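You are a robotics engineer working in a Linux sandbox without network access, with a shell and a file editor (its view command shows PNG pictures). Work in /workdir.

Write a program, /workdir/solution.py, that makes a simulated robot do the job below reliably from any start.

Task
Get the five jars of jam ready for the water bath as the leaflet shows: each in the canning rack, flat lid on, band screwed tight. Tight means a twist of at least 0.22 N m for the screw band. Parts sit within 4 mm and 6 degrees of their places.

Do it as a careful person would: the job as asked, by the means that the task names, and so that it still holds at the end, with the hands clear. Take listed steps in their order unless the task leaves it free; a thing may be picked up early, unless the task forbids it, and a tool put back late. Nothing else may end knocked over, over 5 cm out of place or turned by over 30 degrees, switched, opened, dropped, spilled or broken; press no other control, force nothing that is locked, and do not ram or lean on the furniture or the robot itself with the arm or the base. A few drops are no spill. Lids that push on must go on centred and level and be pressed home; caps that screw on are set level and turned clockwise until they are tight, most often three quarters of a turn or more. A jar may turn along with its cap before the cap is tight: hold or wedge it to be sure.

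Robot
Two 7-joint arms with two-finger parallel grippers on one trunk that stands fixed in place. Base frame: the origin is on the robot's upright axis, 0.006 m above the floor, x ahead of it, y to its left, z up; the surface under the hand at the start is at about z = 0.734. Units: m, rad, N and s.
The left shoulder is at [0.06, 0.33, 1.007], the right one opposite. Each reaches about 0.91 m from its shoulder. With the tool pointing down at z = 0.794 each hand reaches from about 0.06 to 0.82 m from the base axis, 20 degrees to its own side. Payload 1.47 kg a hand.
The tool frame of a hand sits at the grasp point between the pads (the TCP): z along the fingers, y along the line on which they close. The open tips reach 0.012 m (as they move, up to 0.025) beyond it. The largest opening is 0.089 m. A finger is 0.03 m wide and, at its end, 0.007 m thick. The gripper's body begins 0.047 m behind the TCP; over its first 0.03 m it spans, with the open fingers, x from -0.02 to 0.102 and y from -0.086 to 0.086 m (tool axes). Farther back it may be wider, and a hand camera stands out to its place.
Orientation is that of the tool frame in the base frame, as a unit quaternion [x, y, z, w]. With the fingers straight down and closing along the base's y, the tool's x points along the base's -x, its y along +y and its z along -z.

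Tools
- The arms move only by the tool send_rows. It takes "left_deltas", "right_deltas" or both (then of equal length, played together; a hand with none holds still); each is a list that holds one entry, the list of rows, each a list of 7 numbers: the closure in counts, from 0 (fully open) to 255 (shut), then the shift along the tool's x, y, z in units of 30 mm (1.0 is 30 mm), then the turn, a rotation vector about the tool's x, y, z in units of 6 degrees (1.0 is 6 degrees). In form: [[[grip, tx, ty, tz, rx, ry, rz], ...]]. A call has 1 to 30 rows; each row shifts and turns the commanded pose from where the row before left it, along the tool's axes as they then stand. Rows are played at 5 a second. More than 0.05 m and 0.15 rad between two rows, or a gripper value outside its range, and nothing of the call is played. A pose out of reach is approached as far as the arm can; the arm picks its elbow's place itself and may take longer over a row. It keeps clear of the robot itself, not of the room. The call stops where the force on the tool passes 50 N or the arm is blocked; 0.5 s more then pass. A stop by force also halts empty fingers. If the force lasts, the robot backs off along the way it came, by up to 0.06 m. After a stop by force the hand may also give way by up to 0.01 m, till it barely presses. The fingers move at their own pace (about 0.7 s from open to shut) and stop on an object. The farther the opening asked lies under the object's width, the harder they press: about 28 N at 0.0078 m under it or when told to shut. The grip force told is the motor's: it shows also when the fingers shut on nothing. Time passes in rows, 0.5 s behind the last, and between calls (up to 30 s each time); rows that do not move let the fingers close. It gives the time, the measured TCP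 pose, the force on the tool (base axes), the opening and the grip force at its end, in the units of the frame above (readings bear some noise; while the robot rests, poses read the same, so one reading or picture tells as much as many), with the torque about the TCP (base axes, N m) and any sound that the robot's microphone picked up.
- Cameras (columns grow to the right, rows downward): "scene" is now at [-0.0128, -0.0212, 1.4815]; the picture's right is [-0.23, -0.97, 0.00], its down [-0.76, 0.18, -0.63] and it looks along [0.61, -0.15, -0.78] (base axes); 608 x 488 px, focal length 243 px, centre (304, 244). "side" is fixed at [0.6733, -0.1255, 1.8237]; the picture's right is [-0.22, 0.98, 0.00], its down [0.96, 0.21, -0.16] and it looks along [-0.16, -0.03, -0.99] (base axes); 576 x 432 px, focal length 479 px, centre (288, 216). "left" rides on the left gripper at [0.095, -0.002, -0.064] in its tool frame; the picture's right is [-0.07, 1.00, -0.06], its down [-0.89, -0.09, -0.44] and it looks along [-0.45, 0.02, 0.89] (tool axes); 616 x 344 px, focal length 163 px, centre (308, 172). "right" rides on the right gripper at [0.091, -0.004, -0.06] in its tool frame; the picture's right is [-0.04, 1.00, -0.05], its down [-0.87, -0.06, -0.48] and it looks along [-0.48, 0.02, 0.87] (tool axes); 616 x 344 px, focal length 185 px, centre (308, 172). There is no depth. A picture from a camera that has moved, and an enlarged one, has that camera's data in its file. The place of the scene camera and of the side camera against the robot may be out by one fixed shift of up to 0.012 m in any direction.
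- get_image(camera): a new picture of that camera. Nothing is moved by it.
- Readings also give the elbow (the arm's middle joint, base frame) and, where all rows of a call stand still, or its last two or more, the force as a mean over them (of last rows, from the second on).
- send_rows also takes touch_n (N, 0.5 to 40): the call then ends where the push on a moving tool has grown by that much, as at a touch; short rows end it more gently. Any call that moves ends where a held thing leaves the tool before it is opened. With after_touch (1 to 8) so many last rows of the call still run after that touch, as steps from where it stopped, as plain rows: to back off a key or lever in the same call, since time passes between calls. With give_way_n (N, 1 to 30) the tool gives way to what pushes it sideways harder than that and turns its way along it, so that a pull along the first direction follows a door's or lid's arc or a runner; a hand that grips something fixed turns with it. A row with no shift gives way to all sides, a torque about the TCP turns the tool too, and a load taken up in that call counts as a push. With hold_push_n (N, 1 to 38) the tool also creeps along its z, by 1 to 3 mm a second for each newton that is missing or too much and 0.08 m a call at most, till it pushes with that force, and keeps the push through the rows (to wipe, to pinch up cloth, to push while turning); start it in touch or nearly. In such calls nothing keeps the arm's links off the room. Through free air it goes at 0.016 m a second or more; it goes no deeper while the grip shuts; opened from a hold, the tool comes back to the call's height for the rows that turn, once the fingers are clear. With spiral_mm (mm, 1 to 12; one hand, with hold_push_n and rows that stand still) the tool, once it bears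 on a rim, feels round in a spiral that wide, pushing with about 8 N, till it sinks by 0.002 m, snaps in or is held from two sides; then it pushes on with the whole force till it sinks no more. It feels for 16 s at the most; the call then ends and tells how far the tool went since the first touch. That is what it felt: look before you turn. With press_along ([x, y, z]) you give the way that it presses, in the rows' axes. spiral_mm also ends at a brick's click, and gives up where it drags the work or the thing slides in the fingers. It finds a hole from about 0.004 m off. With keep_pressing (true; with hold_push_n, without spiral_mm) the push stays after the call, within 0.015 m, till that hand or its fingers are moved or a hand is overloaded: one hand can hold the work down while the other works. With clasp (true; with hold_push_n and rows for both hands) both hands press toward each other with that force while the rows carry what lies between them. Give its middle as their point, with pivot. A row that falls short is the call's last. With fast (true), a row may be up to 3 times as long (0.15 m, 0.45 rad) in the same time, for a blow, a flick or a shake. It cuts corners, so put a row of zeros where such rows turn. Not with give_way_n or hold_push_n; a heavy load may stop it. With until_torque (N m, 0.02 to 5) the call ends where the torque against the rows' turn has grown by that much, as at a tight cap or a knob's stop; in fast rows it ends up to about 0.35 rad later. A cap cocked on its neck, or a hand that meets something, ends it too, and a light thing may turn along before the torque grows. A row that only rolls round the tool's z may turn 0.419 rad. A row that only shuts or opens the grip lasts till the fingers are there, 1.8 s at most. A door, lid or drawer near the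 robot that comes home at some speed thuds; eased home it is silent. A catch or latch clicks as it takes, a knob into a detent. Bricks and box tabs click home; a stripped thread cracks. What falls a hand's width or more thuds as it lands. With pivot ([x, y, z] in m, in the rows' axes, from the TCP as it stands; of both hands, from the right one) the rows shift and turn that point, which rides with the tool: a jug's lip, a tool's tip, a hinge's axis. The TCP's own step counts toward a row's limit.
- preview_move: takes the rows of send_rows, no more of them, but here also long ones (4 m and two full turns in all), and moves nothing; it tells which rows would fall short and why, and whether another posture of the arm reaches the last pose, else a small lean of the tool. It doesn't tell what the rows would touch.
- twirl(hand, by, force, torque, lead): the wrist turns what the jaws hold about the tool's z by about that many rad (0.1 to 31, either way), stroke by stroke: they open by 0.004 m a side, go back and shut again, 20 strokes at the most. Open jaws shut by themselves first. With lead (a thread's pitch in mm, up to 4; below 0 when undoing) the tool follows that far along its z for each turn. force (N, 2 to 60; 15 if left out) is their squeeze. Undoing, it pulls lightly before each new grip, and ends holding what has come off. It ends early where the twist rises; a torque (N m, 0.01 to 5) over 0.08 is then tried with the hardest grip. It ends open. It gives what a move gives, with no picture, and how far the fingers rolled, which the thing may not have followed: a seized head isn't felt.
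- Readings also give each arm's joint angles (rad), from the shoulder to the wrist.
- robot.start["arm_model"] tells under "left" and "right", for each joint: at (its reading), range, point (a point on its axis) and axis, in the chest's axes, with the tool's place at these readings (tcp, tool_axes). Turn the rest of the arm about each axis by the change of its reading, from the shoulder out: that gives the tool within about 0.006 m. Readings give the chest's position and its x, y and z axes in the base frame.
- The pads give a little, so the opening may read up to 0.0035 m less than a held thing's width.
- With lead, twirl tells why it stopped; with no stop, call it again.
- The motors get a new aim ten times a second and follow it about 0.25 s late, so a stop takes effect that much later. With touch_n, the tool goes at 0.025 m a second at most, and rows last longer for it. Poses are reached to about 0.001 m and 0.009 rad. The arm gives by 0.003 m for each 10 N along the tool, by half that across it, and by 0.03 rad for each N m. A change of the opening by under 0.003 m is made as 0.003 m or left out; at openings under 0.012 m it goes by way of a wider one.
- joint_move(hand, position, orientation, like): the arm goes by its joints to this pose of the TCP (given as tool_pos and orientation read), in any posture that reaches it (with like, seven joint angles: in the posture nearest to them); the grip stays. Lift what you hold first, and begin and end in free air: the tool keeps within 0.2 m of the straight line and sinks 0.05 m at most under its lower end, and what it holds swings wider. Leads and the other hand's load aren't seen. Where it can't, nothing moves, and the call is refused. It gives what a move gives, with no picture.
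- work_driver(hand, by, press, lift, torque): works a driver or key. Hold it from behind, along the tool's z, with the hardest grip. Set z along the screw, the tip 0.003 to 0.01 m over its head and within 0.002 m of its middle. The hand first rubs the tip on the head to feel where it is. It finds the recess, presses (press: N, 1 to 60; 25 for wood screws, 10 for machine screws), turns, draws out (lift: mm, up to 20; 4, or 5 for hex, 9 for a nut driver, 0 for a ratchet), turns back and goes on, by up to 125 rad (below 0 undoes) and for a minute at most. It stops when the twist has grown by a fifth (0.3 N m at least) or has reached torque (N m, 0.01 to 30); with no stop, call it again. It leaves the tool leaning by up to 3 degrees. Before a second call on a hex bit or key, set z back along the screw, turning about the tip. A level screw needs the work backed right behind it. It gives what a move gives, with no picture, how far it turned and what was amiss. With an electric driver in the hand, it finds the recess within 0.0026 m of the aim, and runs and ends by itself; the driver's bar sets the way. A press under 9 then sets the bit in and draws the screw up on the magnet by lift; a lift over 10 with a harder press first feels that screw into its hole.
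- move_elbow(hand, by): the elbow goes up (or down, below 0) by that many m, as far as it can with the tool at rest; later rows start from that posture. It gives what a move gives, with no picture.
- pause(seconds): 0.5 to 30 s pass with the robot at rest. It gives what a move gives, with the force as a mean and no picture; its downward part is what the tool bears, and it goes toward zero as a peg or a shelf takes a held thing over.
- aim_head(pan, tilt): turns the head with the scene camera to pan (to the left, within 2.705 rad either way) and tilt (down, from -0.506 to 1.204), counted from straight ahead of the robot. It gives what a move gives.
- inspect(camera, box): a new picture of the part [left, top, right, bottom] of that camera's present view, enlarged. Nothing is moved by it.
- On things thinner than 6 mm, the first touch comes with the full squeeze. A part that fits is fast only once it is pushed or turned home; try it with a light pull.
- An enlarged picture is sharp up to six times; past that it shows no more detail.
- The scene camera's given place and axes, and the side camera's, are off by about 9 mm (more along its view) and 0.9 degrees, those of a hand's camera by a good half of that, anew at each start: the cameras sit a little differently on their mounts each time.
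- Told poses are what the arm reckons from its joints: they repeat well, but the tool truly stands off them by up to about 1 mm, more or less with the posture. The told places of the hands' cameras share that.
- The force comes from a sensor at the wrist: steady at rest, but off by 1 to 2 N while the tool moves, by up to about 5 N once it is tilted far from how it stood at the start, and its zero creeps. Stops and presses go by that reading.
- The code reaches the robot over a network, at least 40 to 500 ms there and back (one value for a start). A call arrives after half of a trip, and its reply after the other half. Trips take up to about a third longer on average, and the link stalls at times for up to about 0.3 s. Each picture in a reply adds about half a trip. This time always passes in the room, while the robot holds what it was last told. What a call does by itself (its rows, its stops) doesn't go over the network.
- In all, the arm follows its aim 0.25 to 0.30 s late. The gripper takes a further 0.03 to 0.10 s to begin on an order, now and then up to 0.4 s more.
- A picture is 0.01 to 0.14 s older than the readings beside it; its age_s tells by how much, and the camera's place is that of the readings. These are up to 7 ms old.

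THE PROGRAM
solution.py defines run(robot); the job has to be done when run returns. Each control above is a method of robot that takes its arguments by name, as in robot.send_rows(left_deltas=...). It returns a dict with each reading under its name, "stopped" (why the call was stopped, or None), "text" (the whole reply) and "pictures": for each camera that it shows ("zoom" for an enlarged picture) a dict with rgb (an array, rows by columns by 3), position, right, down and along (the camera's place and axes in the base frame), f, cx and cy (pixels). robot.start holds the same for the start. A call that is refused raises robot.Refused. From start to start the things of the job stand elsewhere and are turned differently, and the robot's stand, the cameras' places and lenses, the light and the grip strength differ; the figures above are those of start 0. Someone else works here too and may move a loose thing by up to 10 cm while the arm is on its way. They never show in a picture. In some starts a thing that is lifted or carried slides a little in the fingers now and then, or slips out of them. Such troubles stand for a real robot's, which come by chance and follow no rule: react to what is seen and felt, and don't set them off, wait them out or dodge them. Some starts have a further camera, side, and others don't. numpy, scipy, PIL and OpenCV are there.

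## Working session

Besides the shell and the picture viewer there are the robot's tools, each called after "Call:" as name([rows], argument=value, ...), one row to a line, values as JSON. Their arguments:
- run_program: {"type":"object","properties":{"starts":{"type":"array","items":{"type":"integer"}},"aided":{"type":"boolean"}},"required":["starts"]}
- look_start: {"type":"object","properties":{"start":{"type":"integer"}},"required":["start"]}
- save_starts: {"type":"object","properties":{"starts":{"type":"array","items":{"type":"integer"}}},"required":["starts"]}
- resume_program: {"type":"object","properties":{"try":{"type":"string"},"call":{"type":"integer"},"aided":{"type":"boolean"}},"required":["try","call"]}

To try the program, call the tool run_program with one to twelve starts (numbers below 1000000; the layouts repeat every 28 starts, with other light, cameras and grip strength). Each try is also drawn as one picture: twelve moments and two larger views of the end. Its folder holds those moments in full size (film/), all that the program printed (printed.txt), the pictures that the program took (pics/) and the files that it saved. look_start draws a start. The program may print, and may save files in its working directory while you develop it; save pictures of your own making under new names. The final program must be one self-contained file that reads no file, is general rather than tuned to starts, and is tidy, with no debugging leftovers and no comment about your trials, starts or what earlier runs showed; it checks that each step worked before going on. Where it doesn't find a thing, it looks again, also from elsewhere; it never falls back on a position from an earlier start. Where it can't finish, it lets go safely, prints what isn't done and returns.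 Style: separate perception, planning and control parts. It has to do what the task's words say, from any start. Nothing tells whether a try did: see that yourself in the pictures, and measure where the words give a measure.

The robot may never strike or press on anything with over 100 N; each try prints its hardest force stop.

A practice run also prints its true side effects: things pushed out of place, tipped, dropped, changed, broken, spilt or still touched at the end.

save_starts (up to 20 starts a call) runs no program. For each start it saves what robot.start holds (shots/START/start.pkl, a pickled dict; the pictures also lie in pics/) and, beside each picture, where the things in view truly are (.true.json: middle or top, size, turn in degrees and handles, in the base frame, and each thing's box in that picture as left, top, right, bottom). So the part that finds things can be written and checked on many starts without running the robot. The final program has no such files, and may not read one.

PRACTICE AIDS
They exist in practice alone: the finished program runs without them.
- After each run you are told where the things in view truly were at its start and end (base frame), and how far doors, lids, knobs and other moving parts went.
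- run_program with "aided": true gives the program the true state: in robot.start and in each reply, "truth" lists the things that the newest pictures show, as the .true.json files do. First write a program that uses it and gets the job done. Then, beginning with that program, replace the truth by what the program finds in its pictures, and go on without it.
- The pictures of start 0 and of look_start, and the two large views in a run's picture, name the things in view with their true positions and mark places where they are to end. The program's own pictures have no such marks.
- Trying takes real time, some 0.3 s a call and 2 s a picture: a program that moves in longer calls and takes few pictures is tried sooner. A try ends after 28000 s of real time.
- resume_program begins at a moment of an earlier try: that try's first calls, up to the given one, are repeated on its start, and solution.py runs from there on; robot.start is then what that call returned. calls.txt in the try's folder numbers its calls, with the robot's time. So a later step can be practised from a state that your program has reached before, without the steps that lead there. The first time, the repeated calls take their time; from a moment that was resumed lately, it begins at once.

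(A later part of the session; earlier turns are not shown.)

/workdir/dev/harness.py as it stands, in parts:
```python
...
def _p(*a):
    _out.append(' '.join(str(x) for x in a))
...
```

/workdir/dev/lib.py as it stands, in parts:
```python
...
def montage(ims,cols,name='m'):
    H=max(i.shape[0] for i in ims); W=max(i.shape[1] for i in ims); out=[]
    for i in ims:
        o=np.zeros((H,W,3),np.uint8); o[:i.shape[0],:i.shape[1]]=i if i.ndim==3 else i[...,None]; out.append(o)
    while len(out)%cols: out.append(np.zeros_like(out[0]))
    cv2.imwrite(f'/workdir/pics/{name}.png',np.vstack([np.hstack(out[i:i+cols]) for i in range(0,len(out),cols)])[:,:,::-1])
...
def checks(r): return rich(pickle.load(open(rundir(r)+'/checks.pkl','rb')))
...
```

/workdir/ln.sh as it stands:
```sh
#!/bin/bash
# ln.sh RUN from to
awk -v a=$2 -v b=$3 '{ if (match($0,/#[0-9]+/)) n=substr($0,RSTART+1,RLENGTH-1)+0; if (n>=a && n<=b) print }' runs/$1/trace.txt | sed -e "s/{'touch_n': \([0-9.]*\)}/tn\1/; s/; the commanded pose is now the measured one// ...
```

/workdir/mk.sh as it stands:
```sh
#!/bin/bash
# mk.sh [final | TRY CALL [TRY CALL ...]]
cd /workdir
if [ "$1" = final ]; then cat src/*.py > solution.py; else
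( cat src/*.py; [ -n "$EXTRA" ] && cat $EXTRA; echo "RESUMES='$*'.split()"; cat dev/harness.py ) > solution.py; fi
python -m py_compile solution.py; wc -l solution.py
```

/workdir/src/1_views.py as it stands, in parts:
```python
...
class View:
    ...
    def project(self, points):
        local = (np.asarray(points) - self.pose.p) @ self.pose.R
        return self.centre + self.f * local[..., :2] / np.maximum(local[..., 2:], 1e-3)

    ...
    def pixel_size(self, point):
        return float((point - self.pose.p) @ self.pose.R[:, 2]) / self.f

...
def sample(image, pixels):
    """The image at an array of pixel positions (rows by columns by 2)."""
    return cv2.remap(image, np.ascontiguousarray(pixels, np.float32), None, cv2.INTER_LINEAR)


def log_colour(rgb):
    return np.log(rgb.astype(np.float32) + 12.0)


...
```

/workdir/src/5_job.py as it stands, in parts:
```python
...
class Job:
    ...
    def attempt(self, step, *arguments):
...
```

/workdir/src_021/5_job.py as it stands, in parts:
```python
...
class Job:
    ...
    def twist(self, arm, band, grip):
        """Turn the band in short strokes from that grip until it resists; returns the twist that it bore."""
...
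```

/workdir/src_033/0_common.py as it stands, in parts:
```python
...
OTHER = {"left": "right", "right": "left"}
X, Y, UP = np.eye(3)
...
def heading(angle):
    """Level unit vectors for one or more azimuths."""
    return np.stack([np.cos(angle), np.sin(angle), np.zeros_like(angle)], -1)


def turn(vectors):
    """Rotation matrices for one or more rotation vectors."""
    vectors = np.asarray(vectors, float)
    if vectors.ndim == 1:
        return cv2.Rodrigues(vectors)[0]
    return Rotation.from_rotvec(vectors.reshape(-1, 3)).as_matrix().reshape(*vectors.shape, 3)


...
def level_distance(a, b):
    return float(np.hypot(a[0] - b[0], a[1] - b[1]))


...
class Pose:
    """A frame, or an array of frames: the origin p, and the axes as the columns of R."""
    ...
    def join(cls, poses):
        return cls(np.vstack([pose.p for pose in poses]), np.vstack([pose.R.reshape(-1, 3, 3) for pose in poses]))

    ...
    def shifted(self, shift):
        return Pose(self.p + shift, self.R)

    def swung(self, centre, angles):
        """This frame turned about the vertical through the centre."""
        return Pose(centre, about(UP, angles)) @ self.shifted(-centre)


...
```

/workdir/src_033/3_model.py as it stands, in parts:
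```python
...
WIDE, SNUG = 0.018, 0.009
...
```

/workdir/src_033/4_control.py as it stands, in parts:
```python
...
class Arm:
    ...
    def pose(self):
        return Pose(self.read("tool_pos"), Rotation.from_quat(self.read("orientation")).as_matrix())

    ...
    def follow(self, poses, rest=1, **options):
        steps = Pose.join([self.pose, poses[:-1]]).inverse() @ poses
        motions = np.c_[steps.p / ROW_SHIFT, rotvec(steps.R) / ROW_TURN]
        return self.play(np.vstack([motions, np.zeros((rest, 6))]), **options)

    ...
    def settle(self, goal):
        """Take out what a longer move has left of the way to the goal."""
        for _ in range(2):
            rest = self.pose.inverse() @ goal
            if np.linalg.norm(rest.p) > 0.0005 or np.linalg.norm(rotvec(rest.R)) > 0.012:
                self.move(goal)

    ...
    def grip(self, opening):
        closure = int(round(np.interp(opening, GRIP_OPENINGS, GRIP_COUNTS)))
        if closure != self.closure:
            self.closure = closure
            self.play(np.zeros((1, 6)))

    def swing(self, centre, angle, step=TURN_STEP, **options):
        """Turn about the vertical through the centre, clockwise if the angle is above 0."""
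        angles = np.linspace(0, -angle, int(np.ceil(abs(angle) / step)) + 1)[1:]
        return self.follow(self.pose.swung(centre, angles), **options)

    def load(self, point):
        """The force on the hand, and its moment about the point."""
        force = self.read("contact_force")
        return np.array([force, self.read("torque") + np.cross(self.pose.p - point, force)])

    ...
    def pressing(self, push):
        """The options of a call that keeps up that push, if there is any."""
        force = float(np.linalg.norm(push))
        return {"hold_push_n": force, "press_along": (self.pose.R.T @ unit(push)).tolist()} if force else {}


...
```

```bash
cd /workdir && cat > dev/lid3.py <<'E'
import pickle,sys,glob,numpy as np
for d in [x for a in sys.argv[1:] for x in sorted(glob.glob(f'/workdir/runs/{a}*'))]:
    C=pickle.load(open(d+'/checks.pkl','rb')); last=None; out=[]
    for c in C:
        if 'press_and_turn' not in c['at']: continue
        top=c['part'][2]['top']; o={}
        for k in ('screw band','canning jar','flat lid'):
            ts=[t for t in c['truth'] if t['name']==k and np.hypot(*(t['centre']-top)[:2])<.02]; o[k]=ts[0] if ts else None
        if not all(o.values()): continue
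        b,j,l=o.values()
        if last is None or np.hypot(*(top-last)[:2])>.03:
            out.append('\n   j-b %4d l-j %4d l-b %4d: '%((j['yaw']-b['yaw'])%360,(l['yaw']-j['yaw'])%360,(l['yaw']-b['yaw'])%360)); y0=np.array([b['yaw'],j['yaw'],l['yaw']])
        last=top; y=(y0-np.array([b['yaw'],j['yaw'],l['yaw']])+30)%360-30
        out.append('b%d r%d l%d (%d %d) |'%(y[0],y[0]-y[1],y[2],*np.round(1000*(np.array(l['centre'])-j['centre']))[:2]))
    print(d[-8:],*out)
E
python dev/lid3.py 034_start34 034_start40 034_start28 034_start33; ./ln.sh 034_start34 428 461 130 | grep -v "travel\|grip 1\|settle\|rise"
```

```text
_start34 
   j-b    5 l-j  202 l-b  207:  b0 r0 l0 (0 0) | b51 r5 l47 (0 1) | b110 r5 l106 (1 0) | b168 r7 l162 (1 0) | 
   j-b  210 l-j  310 l-b  160:  b0 r0 l0 (0 0) | b59 r7 l53 (0 -1) | b108 r7 l102 (0 -1) | b154 r8 l148 (-1 0) | 
   j-b  220 l-j  306 l-b  166:  b0 r0 l0 (0 0) | b34 r3 l31 (0 -1) | b88 r5 l83 (0 0) | b138 r7 l132 (0 0) | 
   j-b  159 l-j   40 l-b  199:  b0 r0 l0 (0 0) | b48 r6 l43 (1 -1) | b95 r7 l90 (0 -1) | b142 r13 l132 (-1 -1) | 
   j-b  105 l-j  155 l-b  260:  b0 r0 l0 (1 0) | b46 r0 l47 (1 0) | b96 r1 l96 (0 -1) | b139 r1 l138 (-1 -1) |
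_start40 
   j-b  148 l-j  182 l-b  330:  b0 r0 l0 (0 0) | b38 r2 l36 (0 0) | b82 r7 l75 (1 0) | b125 r8 l117 (0 0) | 
   j-b  245 l-j  263 l-b  148:  b0 r0 l0 (1 1) | b25 r0 l24 (0 0) | b31 r0 l30 (0 0) | b70 r1 l68 (1 0) | 
   j-b  155 l-j  213 l-b    8:  b0 r0 l0 (1 0) | b34 r7 l27 (1 0) | b68 r7 l61 (0 0) | b110 r8 l102 (1 -1) | 
   j-b  278 l-j  241 l-b  159:  b0 r0 l0 (-1 0) | b36 r0 l36 (-1 1) | b74 r7 l67 (0 0) | b109 r8 l102 (0 0) |
_start28 
   j-b  163 l-j    7 l-b  170:  b0 r0 l0 (0 0) | b54 r5 l49 (0 0) | b101 r6 l95 (0 0) | b146 r6 l141 (0 0) | 
   j-b  204 l-j   77 l-b  281:  b0 r0 l0 (0 1) | b49 r1 l49 (0 0) | b96 r8 l90 (1 0) | b128 r8 l121 (1 0) | 
   j-b  131 l-j  137 l-b  268:  b0 r0 l0 (0 0) | b42 r9 l33 (0 0) | b90 r10 l81 (1 0) | b131 r11 l121 (0 0) | 
   j-b  152 l-j  245 l-b   37:  b0 r0 l0 (1 0) | b41 r7 l35 (0 -1) | b98 r7 l91 (0 0) | b150 r9 l142 (-1 0) | 
   j-b  278 l-j    7 l-b  285:  b0 r0 l0 (0 0) | b53 r6 l48 (-1 0) | b105 r7 l99 (0 0) | b152 r8 l145 (0 0) |
_start33 
   j-b  307 l-j   53 l-b    0:  b0 r0 l0 (1 0) | b52 r7 l46 (0 0) | b98 r9 l89 (0 0) | b150 r12 l139 (0 0) | 
   j-b  253 l-j  353 l-b  246:  b0 r0 l0 (0 0) | b44 r6 l39 (0 0) | b90 r8 l83 (0 0) | b134 r8 l128 (0 0) | 
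   j-b  110 l-j  218 l-b  328:  b0 r0 l0 (0 0) | b25 r2 l23 (0 0) | b68 r8 l61 (1 0) | b111 r11 l101 (0 0) | 
   j-b  301 l-j   34 l-b  335:  b0 r0 l0 (1 0) | b48 r9 l39 (0 0) | b101 r10 l92 (0 0) | b130 r10 l121 (0 0) | 
   j-b  343 l-j   49 l-b   32:  b0 r0 l0 (0 0) | b48 r7 l41 (1 0) | b99 r8 l92 (1 0) | b145 r8 l138 (0 -1) |
#429 t736 r pick>feel 11 tn3.0 [0.726 -0.3881 0.7751] F [-0.2 0.1 0.3] T [-0.01 -0.02 0.01] R [0.8 0.3] o 0.078 0.0 q [-0.1 0.9 0.
 #430 fit pick>check>look band [ 724.6 -388.1 767.6] moved [ 0.1 0.2 -0.4] tilt 0.1 score 0.92 band | ERR [-0.3 -1.1 -4.4] tilt 0 
 #433 fit bring>check_held>check>look band [ 724.5 -388.4 907.5] moved [-0.4 -0.3 0.7] tilt 0.2 score 0.92 band | ERR [-0.6 -1.4 -
 #435 fit bring>check_ring>look lid [659.9 -82.5 825.8] moved [-1.1 -0.5 1.8] tilt 3.9 score 0.67 lid | ERR [-1.2 -0.5 -1.3] tilt 
 #436 fit bring>check_held>check>look band [661.6 -82.2 907.7] moved [0.5 0.6 0.5] tilt 0.9 score 0.76 band | ERR [ 0.7 -1.2 -3.2]
#439 t752 r set_down>approach>feel 12 tn4.0 [0.6596 -0.0836 0.8576] F [-0.1 0.3 0.0] T [-0.03 -0.01 0.01] R [ 0.7 -0.2] o 0.0609 2
 #440 fit set_down>check_held>check>look band [660.7 -83.7 850.4] moved [ 0.6 -0. 0.7] tilt 0.6 score 0.76 band | ERR [ 0.7 -0.8 -
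#443 t760 r set_down>feel 28 tn3.0 [0.6597 -0.0836 0.8382] F [0.0 0.0 0.5] T [0.03 -0.03 0.02] R [0.8 0.3] o 0.0605 25.9 q [ 0.4 0
#444 t761 r set_down>feel 8 tn3.0 [0.6597 -0.0831 0.8384] F [-0.1 0.1 0.5] T [0.06 -0.03 0.01] R [ 0.8 -0.1] o 0.0605 26.9 q [ 0.4
#445 t768 r screw>swing 30 {'hold_push_n': 6.0} [0.6619 -0.0844 0.836] F [-0.1 -0.5 6.1] T [-0.11 0.21 0.04] R [ 1.2 -0.2] o 0.060
#446 t770 r screw>swing 9 {'hold_push_n': 6.0} [0.6611 -0.0853 0.8351] F [-0.4 -0.7 5.0] T [0.02 0.17 0.04] R [ 0.8 -0.1] o 0.0605
 #452 fit screw>regrip>check>look band [661.3 -84.6 827.5] moved [-0.1 0.3 0.3] tilt 0.2 score 0.80 band | ERR [ 0.3 -1.6 -3.5] ti
#455 t786 r screw>regrip>approach>feel 4 tn4.0 [0.6619 -0.0847 0.8346] F [-0.1 0.1 0.1] T [-0.01 -0.01 0.02] R [-0.2 0.1] o 0.0696
#457 t794 r screw>swing 30 {'hold_push_n': 6.0} [0.6624 -0.0833 0.8331] F [0.0 0.2 6.3] T [-0.06 0.15 0.06] R [-0.2 0.1] o 0.0609 
#458 t796 r screw>swing 3 {'hold_push_n': 6.0} [0.6623 -0.0831 0.8331] F [0.1 0.7 6.1] T [0.04 0.13 0.05] R [-0.2 -0. ] o 0.0609 2
 #461 fit release>confirm>look band [662.6 -83.6 825.6] moved [ 2.4 -0.8 -0.4] tilt 0.7 score 0.82 band | ERR [ 0.5 -0.6 -3.4] til
== POINT 461 serve_next ('band',) real 1041
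```

```bash
cd /workdir && cat dev/total.py; cat dev/x_top.py; cat dev/x_clean.py
```

```text
import pickle,sys,glob,numpy as np
for d in sorted(glob.glob('/workdir/runs/021*')):
    C=pickle.load(open(d+'/checks.pkl','rb')); out=[]; r0=None
    for c in C:
        p=c['part'][2]
        if p['kind']!='band': continue
        o=[]
        for k in ('screw band','canning jar'):
            ts=[t for t in c['truth'] if t['name']==k and np.hypot(*(np.array(t['centre'])-p['top'])[:2])<.02]
            o.append(ts[0] if ts else None)
        if None in o: continue
        rel=(o[1]['yaw']-o[0]['yaw'])%360
        if 'set_down' in c['at']: r0=rel
        if 'release' in c['at'] and r0 is not None: out.append(int((rel-r0)%360+360)); r0=None; s=p['scale']
    print(d[-11:],'%.3f'%s,out)

def _ys(arm, at):
    rep = arm.robot.inspect(camera=arm.hand, box=[200, 60, 420, 320]); o = []
    for k in ('screw band', 'canning jar'):
        ts = [t for t in rep['truth'] if t['name'] == k and level_distance(t['centre'], at) < 0.03]
        o.append(ts[0] if ts else dict(yaw=np.nan, tilt=np.nan))
    r = [t for t in rep['truth'] if t['name'] == 'canning rack'][0]
    return np.array([-o[0]['yaw'], o[1]['yaw'] - o[0]['yaw'], o[1]['tilt'], 1000 * r['centre'][0], 1000 * r['centre'][1]])
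def _work(self):
    self.park(*HANDS)
    for ring, lean in ((4, 0), (3, 0), (2, 8), (1, 16), (0, 0)):
        band = replace(self.rings[ring]['band'], axis=UP)
        arm = self.take_arm('right')
        op = (0.036 if lean else 0.032) * band.scale
        out_ = heading(azimuth(band.top - arm.kinematics.shoulder))
        R = about(UP, azimuth(out_) + 0.3) @ pointing(np.radians(lean))
        g = Pose(band.top - R @ [-PAD_HALF_WIDTH * bool(lean), 0, tip_length(op)], R)
        arm.grip(op)
        self.travel(arm, self.above(g)); arm.approach(g.shifted(0.03 * UP))
        f = self.check(arm, band, 0.012); g = g.shifted(f.top - band.top); top = f.top
        arm.settle(g.shifted(0.007 * UP))
        z = arm.load(top); y0 = _ys(arm, top)
        arm.feel(g.shifted(-0.008 * UP), 0.002)
        held = arm.pose.inverse().apply(top); z0 = arm.pose.p[2]
        def load(): return arm.load(arm.pose.apply(held)) - z
        def ease(side):
            off = (top - arm.pose.apply(held)) * [1, 1, 0]
            if side: off = off - out_ * (off @ out_)
            return 0.7 * off + (load()[0] + side * out_) * ARM_GIVE * [1, 1, 0] * (0.7 if side else 1)
        for now in (5, 10, 15, 20, 26, 32):
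            arm.follow(arm.pose.shifted(ease(0))[None], rest=3, keep_pressing=True, **arm.pressing(now))
        for side, n in ((6, 4), (10, 3), (13, 3), (16, 3)):
            out = []
            for k in range(n):
                arm.follow(arm.pose.swung(arm.pose.apply(held), -np.array([1, 2]) * 0.025).shifted(ease(side)), rest=0, keep_pressing=True, **arm.pressing(32))
                l = load(); y = (_ys(arm, top) - y0 + 180) % 360 - 180
                out.append('%d/%d,%dN T%d b%.0f r%.0f t%.0f rk%.0f,%.0f d%.1f |' % (l[0, 2], -l[0] @ out_, l[0] @ np.cross(UP, out_), 100 * l[1, 2], *y, 1000 * (arm.pose.apply(held) - top) @ out_))
                if arm.pose.p[2] < z0 - 0.004: raise Mishap('slid off')
            _p('   X', ring, side, *out)
            if (arm.pose.apply(held) - top) @ out_ > 0.009: break
        for now in (20, 10, 3):
            arm.follow(arm.pose.shifted(load()[0] * ARM_GIVE * [1, 1, 0])[None], rest=3, keep_pressing=True, **arm.pressing(now))
        arm.rise(self.rack.table + CARRY_HEIGHT)
        _p('   X end', (_ys(arm, top) - y0 + 180) % 360 - 180)
    self.park(*HANDS)
Job.work = _work
Job.report = lambda self: None

def _yaws(self, arm, at):
    rep = arm.robot.inspect(camera=arm.hand, box=[250, 100, 370, 300]); o = []
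    for k in ('screw band', 'flat lid', 'canning jar'):
        ts = [t for t in rep['truth'] if t['name'] == k and np.linalg.norm(t['centre'] - at) < 0.06]
        o.append(ts[0]['yaw'] if ts else np.nan)
    return o
def _meeting(self, hand):
    best = []
    other = OTHER[hand]; K = self.arms[other].kinematics
    for x, y, az, flip in product((0.42, 0.48), (0.0, 0.08, -0.08), np.radians([90, 75, 60, 45]), (0, 1)):
        top = np.array([x, y, self.rack.table + 0.30])
        R = about(UP, -SIDE[other] * az) @ pointing(np.pi / 2) @ about(UP, np.pi)
        hold = Pose(top - UP * 0.046 * self.rack.scale - R[:, 2] * 0.004, R)
        poses = Pose.join([hold, hold.shifted(-R[:, 2] * 0.09)])
        for wrist in (0.9, -0.9, 1.5, -1.5):
            q, c = K.solve(poses, K.elbow_up(poses, wrist))
            best.append((c.sum() + 3 * np.abs(q[0] - q[1]).max(), len(best), top, poses, q[1]))
    return min(best)
def _work(self):
    self.park(*HANDS)
    for ring in RINGS_DO:
        band = replace(self.rings[ring]['band'], axis=UP)
        hold = hold_at(band, 0.0, 0.010 * band.scale)
        costs = {h: self.planner.rate(h, around(band, hold), self.planner.shape(h, band, SNUG), self.obstacles(band))[0].min() for h in HANDS}
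        hand = min(costs, key=costs.get)
        if not np.isfinite(costs[hand]): _p('   SKIP', ring); continue
        c, _, top, poses, q = _meeting(self, hand)
        if not np.isfinite(c): _p('   SKIP meet', ring, hand); continue
        arm, holder = self.take_arm(hand), self.arms[OTHER[hand]]
        arm.grip(2 * band.radius + SNUG)
        g = self.planner.best_pose(hand, band, [(hold, 0.0)], SNUG, self.obstacles(band), arm.roll)
        self.travel(arm, self.above(g)); arm.approach(g.shifted(0.03 * UP))
        f = self.check(arm, band); g = g.shifted(f.top - band.top)
        arm.settle(g.shifted(0.02 * UP)); arm.approach(g); arm.grip(0.0)
        arm.rise(self.rack.table + 0.25)
        up = Pose(top, about(UP, azimuth(poses[0].R[:, 2]) + SIDE[OTHER[hand]] * 0.5)) @ hold
        self.travel(arm, up); arm.settle(up)
        holder.grip(0.088); self.travel(holder, poses[1], q); holder.approach(poses[0]); holder.settle(poses[0]); holder.grip(0.0)
        for way, steps in PLAN:
            arm.grip(2 * band.radius + SNUG); arm.settle(up)
            z1, z2 = arm.load(top), holder.load(top)
            arm.grip(0.0)
            y0 = _yaws(self, arm, top); out = []
            for k in range(steps):
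                arm.follow(up.swung(top, -way * 0.0175 * (k + 1))[None], rest=1)
                t1, t2 = (arm.load(top) - z1)[1, 2], (holder.load(top) - z2)[1, 2]
                y = _yaws(self, arm, top)
                a = np.degrees(rotvec(arm.pose.R @ up.R.T)[2])
                out.append('%.1f:%d/%d:%d' % (-a, 100 * t1, -100 * t2, np.nan_to_num((y[2] - y[0] - y0[2] + y0[0] + 180) % 360 - 180, nan=99)))
                if abs(t1) > 0.75: break
            print('ring', ring, hand, 'way', way, 'rel', (y0[2] - y0[0]) % 360, ' '.join(out))
        holder.grip(0.088); holder.move(poses[1]); self.park(holder.hand)
        self.travel(arm, self.above(g)); arm.feel(g); arm.grip(2 * band.radius + SNUG); self.park(hand)
Job.work = _work
RINGS_DO = [4, 3, 2, 1, 0]
PLAN = [(1, 18), (-1, 18), (1, 26)]
```

```bash
cd /workdir && cat > dev/total2.py <<'E'
import pickle,sys,glob,numpy as np
for d in sorted(glob.glob(f'/workdir/runs/{sys.argv[1]}*')):
    C=pickle.load(open(d+'/checks.pkl','rb')); rings=[]
    for c in C:
        p=c['part'][2]
        if p['kind']!='band' or not c['truth']: continue
        o=[]
        for k in ('screw band','canning jar'):
            ts=[t for t in c['truth'] if t['name']==k and np.hypot(*(np.array(t['centre'])-p['top'])[:2])<.02]
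            o.append(ts[0] if ts else None)
        if None in o: continue
        rel=(o[1]['yaw']-o[0]['yaw'])%360
        r=next((r for r in rings if np.hypot(*(r['top']-p['top'])[:2])<.03),None)
        if r is None: r={}; rings.append(r)
        r['top']=p['top']
        if 'set_down' in c['at']: r['set']=rel
        elif 'release' in c['at']: r['screwed']=rel
        elif 'centre' in c['at']: r['end']=rel
    print(d[-8:],'%.3f'%p['scale'],' | '.join('%d %d'%((r['screwed']-r['set'])%360+360,(r['end']-r['set'])%360+360) for r in rings if 'end' in r))
E
python dev/total2.py 034
```

```text
_start28 1.001 436 442 | 439 447 | 438 445 | 437 447 | 436 442
_start30 0.979 400 408 | 400 409 | 400 409 | 399 407 | 402 410
_start32 0.943 363 384 | 363 380 | 373 387 | 712 382 | 717 384
_start33 1.097 430 443 | 429 441 | 432 439 | 427 438 | 431 443
_start34 1.085 460 474 | 461 469 | 457 460 | 461 466 | 459 467
_start35 1.075 373 395 | 387 392 | 387 393 | 387 395 | 384 389
_start36 1.039 418 427 | 416 424 | 417 426 | 412 425 | 409 424
_start38 0.989 445 453 | 444 453 | 445 450 | 446 454 | 446 455
_start39 1.066 428 434 | 422 430 | 424 435 | 424 429 | 425 432
_start40 0.994 533 541 | 535 537 | 535 542 | 540 548
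_start42 1.056 464 471 | 462 471 | 463 479 | 463 472 | 464 472
_start43 1.100 550 556 | 550 560 | 551 561 | 554 558 | 550 556
```

```bash
cd /workdir && cp -r src src_034; grep "POINT.*tighten (0, 0)" runs/034_start{34,40}/trace.txt; cat > dev/x_unlock.py <<'E'

_state = {'k': 0}
def _ys(arm, at):
    rep = arm.robot.inspect(camera=arm.hand, box=[250, 100, 370, 300]); o = []
    for k in ('screw band', 'canning jar', 'flat lid'):
        ts = [t for t in rep['truth'] if t['name'] == k and level_distance(t['centre'], at) < 0.03]
        o.append(ts[0]['yaw'] if ts else np.nan)
    return np.array([-o[0], o[1] - o[0], o[2] - o[1]])
def _turn_home(self, arm, twist, side):
    top, along, band = twist.band.top, twist.along, twist.band
    presser = self.arms[OTHER[arm.hand]]
    y0 = _state.setdefault('y0', _ys(arm, top))
    def ys(): return (_ys(arm, top) - y0 + 180) % 360 - 180
    def take(pose):
        arm.grip(2 * band.radius + SNUG); arm.settle(pose); z = arm.load(top); arm.grip(0.0); return z
    def go(push=0 * UP, tilt=None, shift=None):
        z = take(twist.grip); ts = []
        if tilt is not None:
            R = turn(tilt); arm.follow((Pose(top, R) @ arm.pose.shifted(-top))[None])
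        for _ in range(2):
            arm.swing(top, 0.14, 0.025, rest=0, **arm.pressing(push)); l = arm.load(top) - z
            ts.append('T%d F(%d %d %d) M(%d %d)' % (100 * l[1, 2], l[0] @ along, l[0] @ side, l[0, 2], 100 * l[1] @ along, 100 * l[1] @ side))
        return ' '.join(ts)
    def undo(r):
        take(twist.grip.swung(top, -0.28)); arm.swing(top, -np.radians(min(r, 10) + 5), 0.04, rest=0)
        return ys()[1]
    def quick():
        undo(10); z = arm.load(top); arm.swing(top, 0.45, 0.14, rest=0); return 'T%d' % (100 * (arm.load(top) - z)[1, 2])
    cands = [('push', lambda: go(-8 * UP)), ('wedge', lambda: go(12 * side - 5 * UP)), ('pull', lambda: go(8 * UP)),
             ('roll+', lambda: go(tilt=0.03 * along)), ('roll-', lambda: go(tilt=-0.03 * along)),
             ('along+', lambda: go(10 * along - 3 * UP)), ('along-', lambda: go(-10 * along - 3 * UP)),
             ('wedge-', lambda: go(-12 * side - 5 * UP)), ('quick', quick)]
    locked = False
    _p('   Y press')
    for name, f in cands:
        for _ in range(2):
            if locked: break
            t = go(); y = ys(); locked = y[1] <= 3
            _p('   Y plain ', t, y, '' if locked else 'FREE undo %d' % undo(y[1]))
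        t = f(); y = ys(); locked = y[1] <= 3
        _p('   Y %-6s' % name, t, y, '' if locked else 'FREE undo %d' % undo(y[1]))
    return 0.3
Job.turn_home = _turn_home
def _work(self):
    self.attempt(self.tighten, 4 if 'band' in self.rings[2] else 1, 0)
Job.work = _work
Job.report = lambda self: None
E
EXTRA=dev/x_unlock.py ./mk.sh 034_start34 577 034_start40 635
```

```text
runs/034_start34/trace.txt:== POINT 577 tighten (0, 0) real 1382
runs/034_start40/trace.txt:== POINT 635 tighten (0, 0) real 3766
1964 solution.py
```

Call:
resume_program(try="034_start34", call=577, aided=true)

```text
start 34: the program ran to its end; ended at 2729 s after 1314 calls; force stops 0; side effects: none; picture: runs/035_start34/film.png
truly, at the start (base frame, m): canning rack middle [0.643, -0.006, 0.776], turned -95.0 degrees; canning jar middle [0.75, 0.283, 0.783], turned 80.0 degrees; flat lid middle [0.727, -0.214, 0.77], turned -82.0 degrees; canning jar middle [0.659, 0.222, 0.791], turned 109.0 degrees; flat lid middle [0.732, -0.302, 0.77], turned -79.0 degrees; canning jar middle [0.569, 0.314, 0.791], turned -136.0 degrees; flat lid middle [0.641, -0.222, 0.77], turned 107.0 degrees; canning jar middle [0.479, 0.085, 0.783], turned 174.0 degrees; flat lid middle [0.643, -0.317, 0.77], turned 88.0 degrees; canning jar middle [0.465, -0.061, 0.783], turned -60.0 degrees; flat lid middle [0.553, -0.23, 0.77], turned -69.0 degrees; screw band middle [0.565, 0.201, 0.764], turned 160.0 degrees; screw band middle [0.439, 0.302, 0.764], turned -128.0 degrees; screw band middle [0.556, 0.508, 0.756], turned -9.0 degrees; screw band middle [0.621, -0.457, 0.761], turned -6.0 degrees; screw band middle [0.725, -0.387, 0.764], turned -1.0 degrees
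truly, at the end (base frame, m): canning rack middle [0.643, 0.008, 0.776], turned -95.0 degrees; canning jar middle [0.722, 0.003, 0.79], turned 11.0 degrees; flat lid middle [0.676, 0.08, 0.825], turned -111.0 degrees; canning jar middle [0.578, -0.034, 0.79], turned -19.0 degrees; flat lid middle [0.722, 0.004, 0.825], turned -148.0 degrees; canning jar middle [0.586, 0.058, 0.79], turned 110.0 degrees; flat lid middle [0.587, 0.058, 0.825], turned 56.0 degrees; canning jar middle [0.661, -0.069, 0.79], turned -142.0 degrees; flat lid middle [0.578, -0.034, 0.825], turned 21.0 degrees; canning jar middle [0.675, 0.08, 0.79], turned -60.0 degrees; flat lid middle [0.661, -0.068, 0.825], turned 15.0 degrees; screw band middle [0.578, -0.034, 0.821], turned -178.0 degrees; screw band middle [0.586, 0.058, 0.821], turned -109.0 degrees; screw band middle [0.675, 0.08, 0.821], turned 92.0 degrees; screw band middle [0.722, 0.003, 0.821], turned 3.0 degrees; screw band middle [0.661, -0.069, 0.821], turned 107.0 degrees
resumed ['034_start34', 577]
calls 1891 real 5869
```

```bash
cd /workdir; grep "   Y\|TROUBLE" runs/035_start34/trace.txt | sed 's/  */ /g; s/\.//g' | cut -c3-110
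```

```text
 press
 plain T32 F(-1 0 2) M(2 -7) T31 F(-2 0 1) M(21 -4) [15 -1 1] 
 push T36 F(2 -6 7) M(1 -7) T37 F(0 -4 7) M(-8 -2) [26 0 0] 
 wedge T46 F(5 -11 7) M(-16 11) T41 F(5 -13 6) M(-15 13) [39 0 0] 
 pull T30 F(1 -3 -8) M(-13 -1) T32 F(1 -2 -9) M(7 0) [54 4 0] FREE undo 0
 plain T40 F(2 -2 0) M(4 4) T36 F(3 -4 0) M(9 4) [61 5 0] FREE undo 4
 plain T30 F(0 -1 0) M(-1 1) T37 F(1 -4 1) M(-21 -8) [63 5 0] FREE undo 4
 roll+ T34 F(1 -2 2) M(-26 -9) T35 F(1 -4 3) M(-23 -3) [62 4 1] FREE undo 5
 plain T32 F(2 -3 3) M(-21 0) T35 F(3 -6 4) M(-19 5) [63 5 0] FREE undo 4
 plain T26 F(0 -1 2) M(-9 0) T33 F(2 -4 1) M(-23 -1) [63 4 1] FREE undo 5
 roll- T25 F(1 -2 0) M(5 3) T39 F(1 -4 1) M(3 0) [65 5 0] FREE undo 4
 plain T32 F(0 -1 2) M(0 -2) T28 F(0 -3 3) M(-21 0) [64 5 0] FREE undo 5
 plain T29 F(-1 -1 2) M(-4 1) T32 F(1 -5 2) M(-16 2) [63 5 0] FREE undo 5
 along+ T11 F(-5 2 4) M(-20 1) T35 F(-7 0 6) M(-19 -2) [63 5 0] FREE undo 4
 plain T28 F(-1 0 1) M(-5 2) T34 F(0 -2 2) M(-24 -3) [63 4 1] FREE undo 5
 plain T32 F(0 0 1) M(-20 0) T24 F(0 -4 2) M(-4 -1) [67 5 0] FREE undo 5
 along- T16 F(5 -2 4) M(0 0) T38 F(8 -6 6) M(3 -4) [63 6 0] FREE undo 5
 plain T30 F(0 0 2) M(-7 0) T30 F(0 -2 2) M(-6 -5) [64 6 0] FREE undo 5
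 plain T24 F(0 -1 2) M(-8 -2) T38 F(2 -4 2) M(-3 5) [63 5 0] FREE undo 5
 wedge- T18 F(-2 11 1) M(-10 -6) T39 F(-2 13 1) M(-17 -8) [63 5 1] FREE undo 6
 plain T32 F(-1 0 1) M(-3 -2) T33 F(1 -2 0) M(-4 2) [63 5 1] FREE undo 5
 plain T29 F(0 -1 2) M(-4 -1) T32 F(0 -2 2) M(-2 -3) [63 5 1] FREE undo 5
 quick T66 [64 5 1] FREE undo 5
 press
 plain T25 F(0 -1 1) M(-4 2) T40 F(0 -3 0) M(-8 -2) [63 5 1] FREE undo -4
 plain T26 F(0 -4 0) M(-14 -1) T37 F(0 -3 0) M(-8 -5) [63 5 0] FREE undo -5
 push T21 F(0 0 6) M(-17 4) T37 F(0 -2 5) M(-25 6) [63 -1 1] 
 wedge T37 F(-1 -12 0) M(-24 -2) T46 F(0 -13 0) M(-1 2) [78 6 1] FREE undo 5
 plain T36 F(0 -3 1) M(-6 0) T38 F(0 -4 0) M(-10 -2) [84 6 1] FREE undo 6
 plain T35 F(1 -2 0) M(-8 0) T37 F(1 -4 0) M(-16 -3) [87 6 1] FREE undo 5
 pull T18 F(0 -7 -7) M(-9 3) T33 F(0 -7 -8) M(-16 2) [86 5 1] FREE undo 6
 plain T38 F(0 -2 1) M(-7 2) T37 F(0 -4 0) M(-14 1) [92 6 1] FREE undo 5
 plain T40 F(0 -3 1) M(-8 2) T34 F(0 -4 0) M(-10 -1) [97 6 1] FREE undo 5
 roll+ T36 F(1 -2 1) M(-39 -1) T34 F(2 -2 2) M(-39 -3) [102 6 1] FREE undo 5
 plain T40 F(0 -3 0) M(-5 1) T36 F(0 -4 0) M(-11 0) [106 5 1] FREE undo 5
 plain T35 F(0 -3 0) M(-8 3) T42 F(0 -5 0) M(-14 -1) [108 5 2] FREE undo 5
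 roll- T36 F(0 -3 2) M(14 2) T36 F(0 -3 2) M(14 0) [109 6 1] FREE undo 5
 plain T28 F(0 -3 0) M(-3 2) T31 F(1 -2 0) M(13 -3) [109 6 1] FREE undo 5
 plain T28 F(0 -3 0) M(-3 -1) T34 F(0 -4 0) M(-11 -4) [108 5 1] FREE undo 5
 along+ T16 F(-6 -7 1) M(-16 -1) T41 F(-7 -7 3) M(-27 0) [107 5 1] FREE undo 5
 plain T24 F(0 -2 0) M(-7 0) T34 F(0 -3 0) M(-7 -5) [108 5 1] FREE undo 5
 plain T28 F(0 -3 1) M(-7 4) T33 F(1 -3 1) M(-5 3) [108 5 1] FREE undo 4
 along- T29 F(6 2 5) M(-2 -5) T37 F(9 3 7) M(12 8) [107 5 1] FREE undo 5
 plain T26 F(0 -3 0) M(-12 0) T34 F(1 -2 0) M(-12 0) [109 5 2] FREE undo 4
 plain T24 F(-1 -3 1) M(-10 2) T34 F(0 -4 0) M(-12 0) [108 4 1] FREE undo 3
 wedge- T18 F(4 10 8) M(-16 1) T40 F(5 12 9) M(-10 -1) [108 6 1] FREE undo 3
 plain T31 F(-1 -4 0) M(-13 2) T34 F(-1 -3 0) M(-15 3) [108 4 2] FREE undo 2
 plain T33 F(0 -3 0) M(-6 0) T36 F(0 -2 0) M(-6 -1) [108 4 2] FREE undo 2
 quick T60 [117 0 2] 
 press
 plain T40 F(0 -2 1) M(-5 1) T36 F(1 -1 1) M(-5 1) [131 0 2] 
 push T41 F(1 1 7) M(10 -2) T44 F(1 0 7) M(4 6) [145 5 2] FREE undo 5
 plain T39 F(2 -2 0) M(-4 -3) T48 F(2 -2 0) M(-8 -5) [153 5 2] FREE undo 6
 plain T37 F(0 -2 0) M(0 3) T38 F(1 -1 1) M(-3 2) [153 5 2] FREE undo 0
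 wedge T26 F(-1 -13 0) M(-7 5) T38 F(-3 -12 1) M(-14 11) [153 4 2] FREE undo -3
 plain T31 F(0 2 0) M(0 -6) T38 F(0 1 0) M(-2 -2) [159 4 2] FREE undo 0
 plain T33 F(0 -1 1) M(-2 0) T14 F(1 3 3) M(-5 3) [167 5 2] FREE undo 4
 pull T28 F(0 -4 -8) M(15 -17) T30 F(0 -3 -8) M(11 -4) [173 5 1] FREE undo 5
 plain T29 F(1 0 2) M(0 -4) T35 F(2 1 2) M(-4 0) [176 5 1] FREE undo 5
 plain T34 F(0 1 2) M(-7 -1) T46 F(2 2 2) M(-6 -4) [176 5 2] FREE undo 5
 roll+ T20 F(0 3 0) M(-27 10) T37 F(3 5 2) M(-26 20) [175 5 1] FREE undo 5
 plain T33 F(0 -2 1) M(-1 4) T37 F(2 1 2) M(-5 0) [175 5 1] FREE undo 5
 plain T32 F(0 1 2) M(-1 2) T41 F(0 2 1) M(5 -6) [176 6 1] FREE undo 5
 roll- T26 F(0 0 1) M(21 -7) T26 F(0 0 2) M(16 7) [177 5 2] FREE undo 6
 plain T31 F(-1 0 2) M(0 0) T36 F(1 2 1) M(0 -1) [176 5 2] FREE undo 5
 plain T35 F(0 0 2) M(-3 1) T38 F(1 1 2) M(-13 0) [176 5 2] FREE undo 5
 along+ T5 F(-7 -1 3) M(-17 1) T43 F(-9 -5 3) M(-22 4) [175 5 2] FREE undo 6
 plain T25 F(-2 1 0) M(1 -1) T24 F(0 3 0) M(-5 -2) [176 5 1] FREE undo 6
 plain T30 F(0 1 1) M(-5 6) T36 F(0 1 1) M(-3 2) [-178 5 2] FREE undo 5
 along- T28 F(7 3 3) M(0 5) T23 F(6 5 5) M(0 0) [177 5 2] FREE undo 5
 plain T25 F(0 1 1) M(-2 -4) T31 F(0 1 1) M(-5 -2) [-177 6 1] FREE undo 5
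 plain T31 F(0 1 2) M(-2 4) T19 F(0 3 2) M(1 0) [-172 6 1] FREE undo 5
 wedge- T36 F(3 10 8) M(-11 -7) T50 F(2 10 8) M(2 0) [-170 6 2] FREE undo 6
 plain T29 F(0 0 1) M(20 -1) T38 F(1 2 2) M(4 8) [-165 6 1] FREE undo 6
 plain T32 F(0 1 2) M(-7 1) T44 F(0 1 1) M(-3 -1) [-161 6 2] FREE undo 6
 quick T66 [-162 5 2] FREE undo 6
 press
 plain T48 F(0 3 0) M(-6 0) T46 F(1 2 1) M(-7 -1) [-162 5 2] FREE undo 3
 plain T25 F(1 1 2) M(-9 -1) T46 F(2 0 2) M(-1 1) [-162 5 2] FREE undo 4
 push T40 F(2 -1 7) M(-16 -7) T43 F(2 -1 7) M(-12 -9) [-162 6 2] FREE undo 6
 plain T40 F(1 1 0) M(-4 -1) T41 F(2 0 0) M(0 3) [-162 6 1] FREE undo 6
 plain T37 F(2 -2 2) M(-24 1) T40 F(2 1 1) M(-9 1) [-162 6 1] FREE undo 6
 wedge T46 F(7 -15 6) M(-10 1) T56 F(7 -15 6) M(-14 4) [-163 8 1] FREE undo 7
 plain T40 F(2 1 1) M(-10 0) T51 F(3 -1 1) M(-2 2) [-162 7 2] FREE undo 8
 plain T38 F(2 0 0) M(-9 3) T44 F(3 -2 0) M(-26 2) [-162 7 2] FREE undo 8
 pull T28 F(0 1 -10) M(-22 -9) T39 F(3 -1 -6) M(-10 4) [-161 8 2] FREE undo 7
 plain T37 F(2 -1 0) M(-2 3) T48 F(3 -2 0) M(0 4) [-162 7 2] FREE undo 8
 plain T37 F(0 2 1) M(-31 -4) T47 F(2 0 1) M(4 3) [-162 7 2] FREE undo 8
 roll+ T31 F(1 0 0) M(-9 -4) T34 F(0 2 0) M(-30 -1) [-163 7 2] FREE undo 7
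 plain T42 F(1 1 0) M(-11 3) T40 F(0 2 0) M(-6 0) [-161 8 1] FREE undo 7
 plain T35 F(0 2 1) M(-6 3) T39 F(0 2 1) M(-9 -2) [-161 8 2] FREE undo 7
 roll- T37 F(2 0 1) M(14 2) T40 F(2 0 0) M(1 3) [-161 7 2] FREE undo 7
 plain T24 F(0 1 1) M(-6 -3) T38 F(0 2 1) M(-6 -1) [-162 7 2] FREE undo 7
 plain T34 F(1 0 1) M(-25 -3) T46 F(2 -1 1) M(-7 0) [-162 7 2] FREE undo 7
 along+ T25 F(-7 4 4) M(-23 -4) T32 F(-7 3 5) M(-13 -5) [-162 7 2] FREE undo 7
 plain T35 F(2 1 0) M(-8 1) T42 F(2 0 0) M(-6 0) [-162 7 2] FREE undo 7
 plain T36 F(2 -1 0) M(-22 3) T40 F(2 -1 0) M(-25 6) [-162 6 3] FREE undo 7
 along- T36 F(7 -7 5) M(-3 -12) T49 F(7 -7 5) M(4 -10) [-163 7 2] FREE undo 7
 plain T34 F(2 1 0) M(-3 5) T43 F(3 -1 0) M(1 4) [-162 7 2] FREE undo 7
 plain T36 F(2 -1 2) M(-4 2) T41 F(1 0 1) M(-4 2) [-162 7 2] FREE undo 7
 wedge- T27 F(-2 12 0) M(-2 -3) T31 F(0 9 2) M(2 -1) [-161 7 3] FREE undo 6
 plain T24 F(0 1 1) M(-8 1) T37 F(0 2 1) M(-9 -2) [-162 7 2] FREE undo 7
 plain T31 F(1 -1 0) M(-1 1) T45 F(2 -1 0) M(-1 2) [-162 7 2] FREE undo 6
 quick T52 [-163 7 2] FREE undo 6
```

```bash
cd /workdir; cat dev/x_dither.py | tail -42; grep -h "   X\|   D" runs/024_start*/trace.txt | cut -c1-220 | head -30
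```

```text
COUNT_DO = 2
def _open_rings(self, kind, _o=Job.open_rings):
    return _o(self, kind) if sum(kind in r for r in self.rings) < COUNT_DO else []
Job.open_rings = _open_rings
def _rel(arm, at):
    rep = arm.robot.inspect(camera=arm.hand, box=[200, 60, 420, 320]); o = []
    for k in ('screw band', 'canning jar'):
        ts = [t for t in rep['truth'] if t['name'] == k and level_distance(t['centre'], at) < 0.03]
        o.append(ts[0]['yaw'] if ts else np.nan)
    return (o[1] - o[0]) % 360
def _dither(grip, top, a0, a1, n, tilt, side):
    k = np.arange(1, n + 1); fade = np.minimum(1, np.minimum(k, n - k) / 2)[:, None]
    ways = heading(k * np.pi / 3) * fade
    return Pose(top + side * ways, turn(tilt * ways)) @ grip.swung(top, -np.linspace(a0, a1, n + 1)[1:]).shifted(-top)
_count = [0]
def _twist(self, arm, band, grip):
    top = band.top; r0 = _rel(arm, top)
    def state(z): return '%d:%.0f' % (100 * (arm.load(top) - z)[1, 2], (_rel(arm, top) - r0 + 180) % 360 - 180)
    def take(pose):
        arm.grip(2 * band.radius + SNUG); arm.settle(pose); z = arm.load(top); arm.grip(0.0); return z
    names = ['tilt', 'side', 'push', 'rev', 'plain', 'pull']
    first = int(abs(top[0]) * 1e5) % 6
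    for trial in range(12):
        name, out = names[(first + trial) % 6], []
        if trial:
            z = take(grip.swung(top, -TWIST_STROKE)); arm.swing(top, -TWIST_STROKE, 0.05, rest=0); out.append('R' + state(z))
            z = take(grip); arm.swing(top, TWIST_STROKE, 0.025, rest=0); out.append('F' + state(z))
        z = take(grip); arm.swing(top, 0.1, 0.025, rest=0); out.append('f' + state(z))
        if name == 'tilt': arm.follow(_dither(grip, top, 0.1, 0.3, 20, 0.02, 0.0), rest=0)
        if name == 'side': arm.follow(_dither(grip, top, 0.1, 0.3, 20, 0.0, 0.0013), rest=0)
        if name == 'plain': arm.follow(_dither(grip, top, 0.1, 0.3, 20, 0.0, 0.0), rest=0)
        if name == 'push': arm.follow(_dither(grip, top, 0.1, 0.3, 20, 0.0, 0.0), rest=0, **arm.pressing(9.0))
        if name == 'pull': arm.follow(_dither(grip, top, 0.1, 0.3, 20, 0.0, 0.0).shifted(0.002 * UP), rest=0)
        if name == 'rev': arm.follow(grip.swung(top, -np.interp(np.arange(1, 21), [0, 3, 9, 12, 20], [0.1, 0.05, 0.18, 0.13, 0.3])), rest=0)
        out.append('V' + state(z))
        _p('   X', trial, name, *out)
    arm.grip(2 * band.radius + SNUG)
    return 0.3
Job.twist = _twist
Job.report = lambda self: None
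   X 0 push f40:0 V31:1
   X 1 rev R-33:0 F38:0 f43:0 V42:0
   X 2 plain R-33:0 F35:0 f33:0 V32:1
   X 3 pull R-37:0 F36:1 f34:0 V28:0
   X 4 tilt R-34:0 F33:6 f33:6 V26:6
   X 5 side R-5:-9 F34:-1 f24:-1 V28:-1
   X 6 push R-3:-15 F30:-2 f34:-1 V41:0
   X 7 rev R-3:-8 F32:-1 f33:-1 V35:-1
   X 8 plain R1:-10 F16:-2 f14:-1 V29:-2
   X 9 pull R-5:-16 F30:-2 f29:-1 V28:-1
   X 10 tilt R-5:-16 F32:-2 f31:-1 V27:-1
   X 11 side R-6:-14 F31:-1 f30:-1 V9:-1
   X 0 rev f28:0 V41:0
   X 0 push f14:6 V53:9
   X 1 rev R-7:-8 F19:9 f40:9 V40:9
   X 2 plain R-4:1 F38:9 f40:9 V44:10
   X 3 pull R-5:0 F39:9 f45:9 V38:9
   X 4 tilt R0:-7 F6:10 f29:14 V37:17
   X 5 side R0:3 F37:10 f38:9 V43:10
   X 6 push R-4:-3 F32:9 f31:9 V46:9
   X 7 rev R-1:-4 F38:10 f31:14 V32:15
   X 8 plain R-22:13 F40:16 f36:16 V36:16
   X 9 pull R-35:16 F39:16 f35:17 V29:16
   X 10 tilt R-16:16 F32:16 f31:16 V30:17
   X 11 side R-30:16 F32:17 f33:17 V35:17
   X 0 pull f17:0 V38:3
   X 1 tilt R-28:1 F28:1 f45:1 V37:1
   X 2 side R-32:2 F29:1 f34:1 V30:2
   X 3 push R-37:2 F36:1 f34:1 V29:2
   X 4 rev R-41:2 F24:1 f39:2 V37:2
```

```bash
cd /workdir && cat > dev/haz.py <<'E'
import glob,re,sys,numpy as np,collections
for d in sorted(glob.glob('/workdir/runs/03[34]_*')):
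    R={}
    for l in open(d+'/trace.txt'):
        m=re.match(r'   X ring (\d)',l)
        if m: R.setdefault(m[1],[]).append(re.findall(r'(\w+) T[^|]* r (\S+) \|',l))
    out=[]
    for k,v in R.items():
        rs=[float(r) for p in v for _,r in p]; s=''
        end=np.nanmax(rs); 
        for i,p in enumerate(v):
            s+=' '.join(r for _,r in p)+'/'
            if p and float(p[-1][1])>=max(4,end-4): break
        out.append(s)
    print(d[-2:],'  |  '.join(out))
E
python dev/haz.py
```

```text
13 3 4 6 6/  |  4 7 7 7/  |  0 0 6 7/  |  -1 7 7 8/  |  0 -1 0 5/6 7 7 7/7 8 8 9/
28 -1 0 4 5/  |  0 1 1 1/6 7 7 7/  |  1 6 8 10/  |  1 4 6 6/  |  1 5 6 7/
30 5 4 7 8/  |  0 6 7 7/  |  5 7 7 7/  |  6 7 7 8/  |  4 5 6 5/
32 9 9 9 15/  |  16 26 28 29 29/  |  15 21 24 24/  |  14 16 17 17/17 17 17 18/  |  0 6 6 7/6 7 7 7/7 10 11 12/
33 0 6 6 7/7 7 9 9/10 11 11 13/  |  5 6 6 6/  |  0 1 0 3/6 7 8 8/8 9 8 11/  |  6 6 8 9/  |  4 6 7 7/
34 1 0 0 5/  |  0 5 7 6/  |  0 -1 0 2/5 5 6 6/  |  0 1 5 6/6 6 7 7/10 12 12 13/  |  0 0 0 1/0 1 1 0/1 1 1 1/1 1 1 2/
35 16 19 19 19/  |  1 0 0 1/0 5 4 6/  |  0 0 0 1/1 5 5 6/  |  5 6 6 6/  |  -1 3 5 6/
36 1 7 8 8/  |  13 14 14 14/  |  10 10 11 11/  |  6 6 7 8/  |  0 -1 7 7/
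38 0 -1 -1 5/  |  6 6 7 7/  |  1 1 9 9/  |  0 5 7 8/  |  1 1 8 8/
39 0 4 5 5/  |  0 0 0 0/5 5 6 6/  |  0 0 6 7/7 7 8 7/7 8 8 10/  |  5 5 6 6/  |  6 6 6 6/
40 1 1 2 1/2 5 7 7/  |  -1 -1 0 0/0 0 0 0/0 0 0 0/1 1 0 1/  |  6 7 7 8/  |  0 0 0 -1/5 6 6 6/
42 4 6 6 7/  |  0 8 8 8/  |  5 7 9 9/  |  7 10 12 12/13 13 13 14/  |  0 0 5 7/
43 2 4 5 5/  |  4 5 5 6/  |  5 5 9 9/  |  5 6 7 7/  |  3 3 3 4/
```

```bash
cd /workdir/dev && cat > t_tex.py <<'E'
from lib import *
C=[c for c in checks(sys.argv[1]) if 'press_and_turn' in c['at']]; k=int(sys.argv[2]); ims=[]
for c in C[4*k:4*k+3]:
    v,p=c['view'],c['part']; a=np.radians(np.arange(0,360,.4)); s=p.scale
    prof=[(r,0.0015) for r in np.arange(0.003,0.0205,0.0002)]+[(r,0) for r in np.arange(0.0205,0.0275,0.0002)]+[(0.0278,d) for d in np.arange(0,0.015,0.0002)]+[(0.0273,d) for d in np.arange(0.015,0.04,0.0005)]
    pts=np.array([p.top+s*(r*heading(a)-d*UP) for r,d in prof])
    im=sample(v.rgb,v.project(pts)); g=log_colour(im).mean(2); g=cv2.GaussianBlur(g,(0,0),1.5); h=g-cv2.blur(g,(81,1))
    ims.append(np.vstack([np.clip(128+1500*h,0,255).astype(np.uint8)]))
    print([(t['name'],t['yaw']) for t in c['truth'] if level_distance(t['centre'],p.top)<.02], v.rgb.shape, v.pixel_size(p.top))
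ims=[np.dstack([i]*3) for i in ims]+[im]
montage(ims,1)
E
python t_tex.py 034_start33 1
```

```text
[('canning jar', 29.0), ('flat lid', 22.0), ('screw band', 136.0)] (344, 616, 3) 0.00021770451757389126
[('canning jar', -9.0), ('flat lid', -17.0), ('screw band', 92.0)] (344, 616, 3) 0.0002200800280767726
[('canning jar', -53.0), ('flat lid', -61.0), ('screw band', 46.0)] (344, 616, 3) 0.00021703447749029436
```

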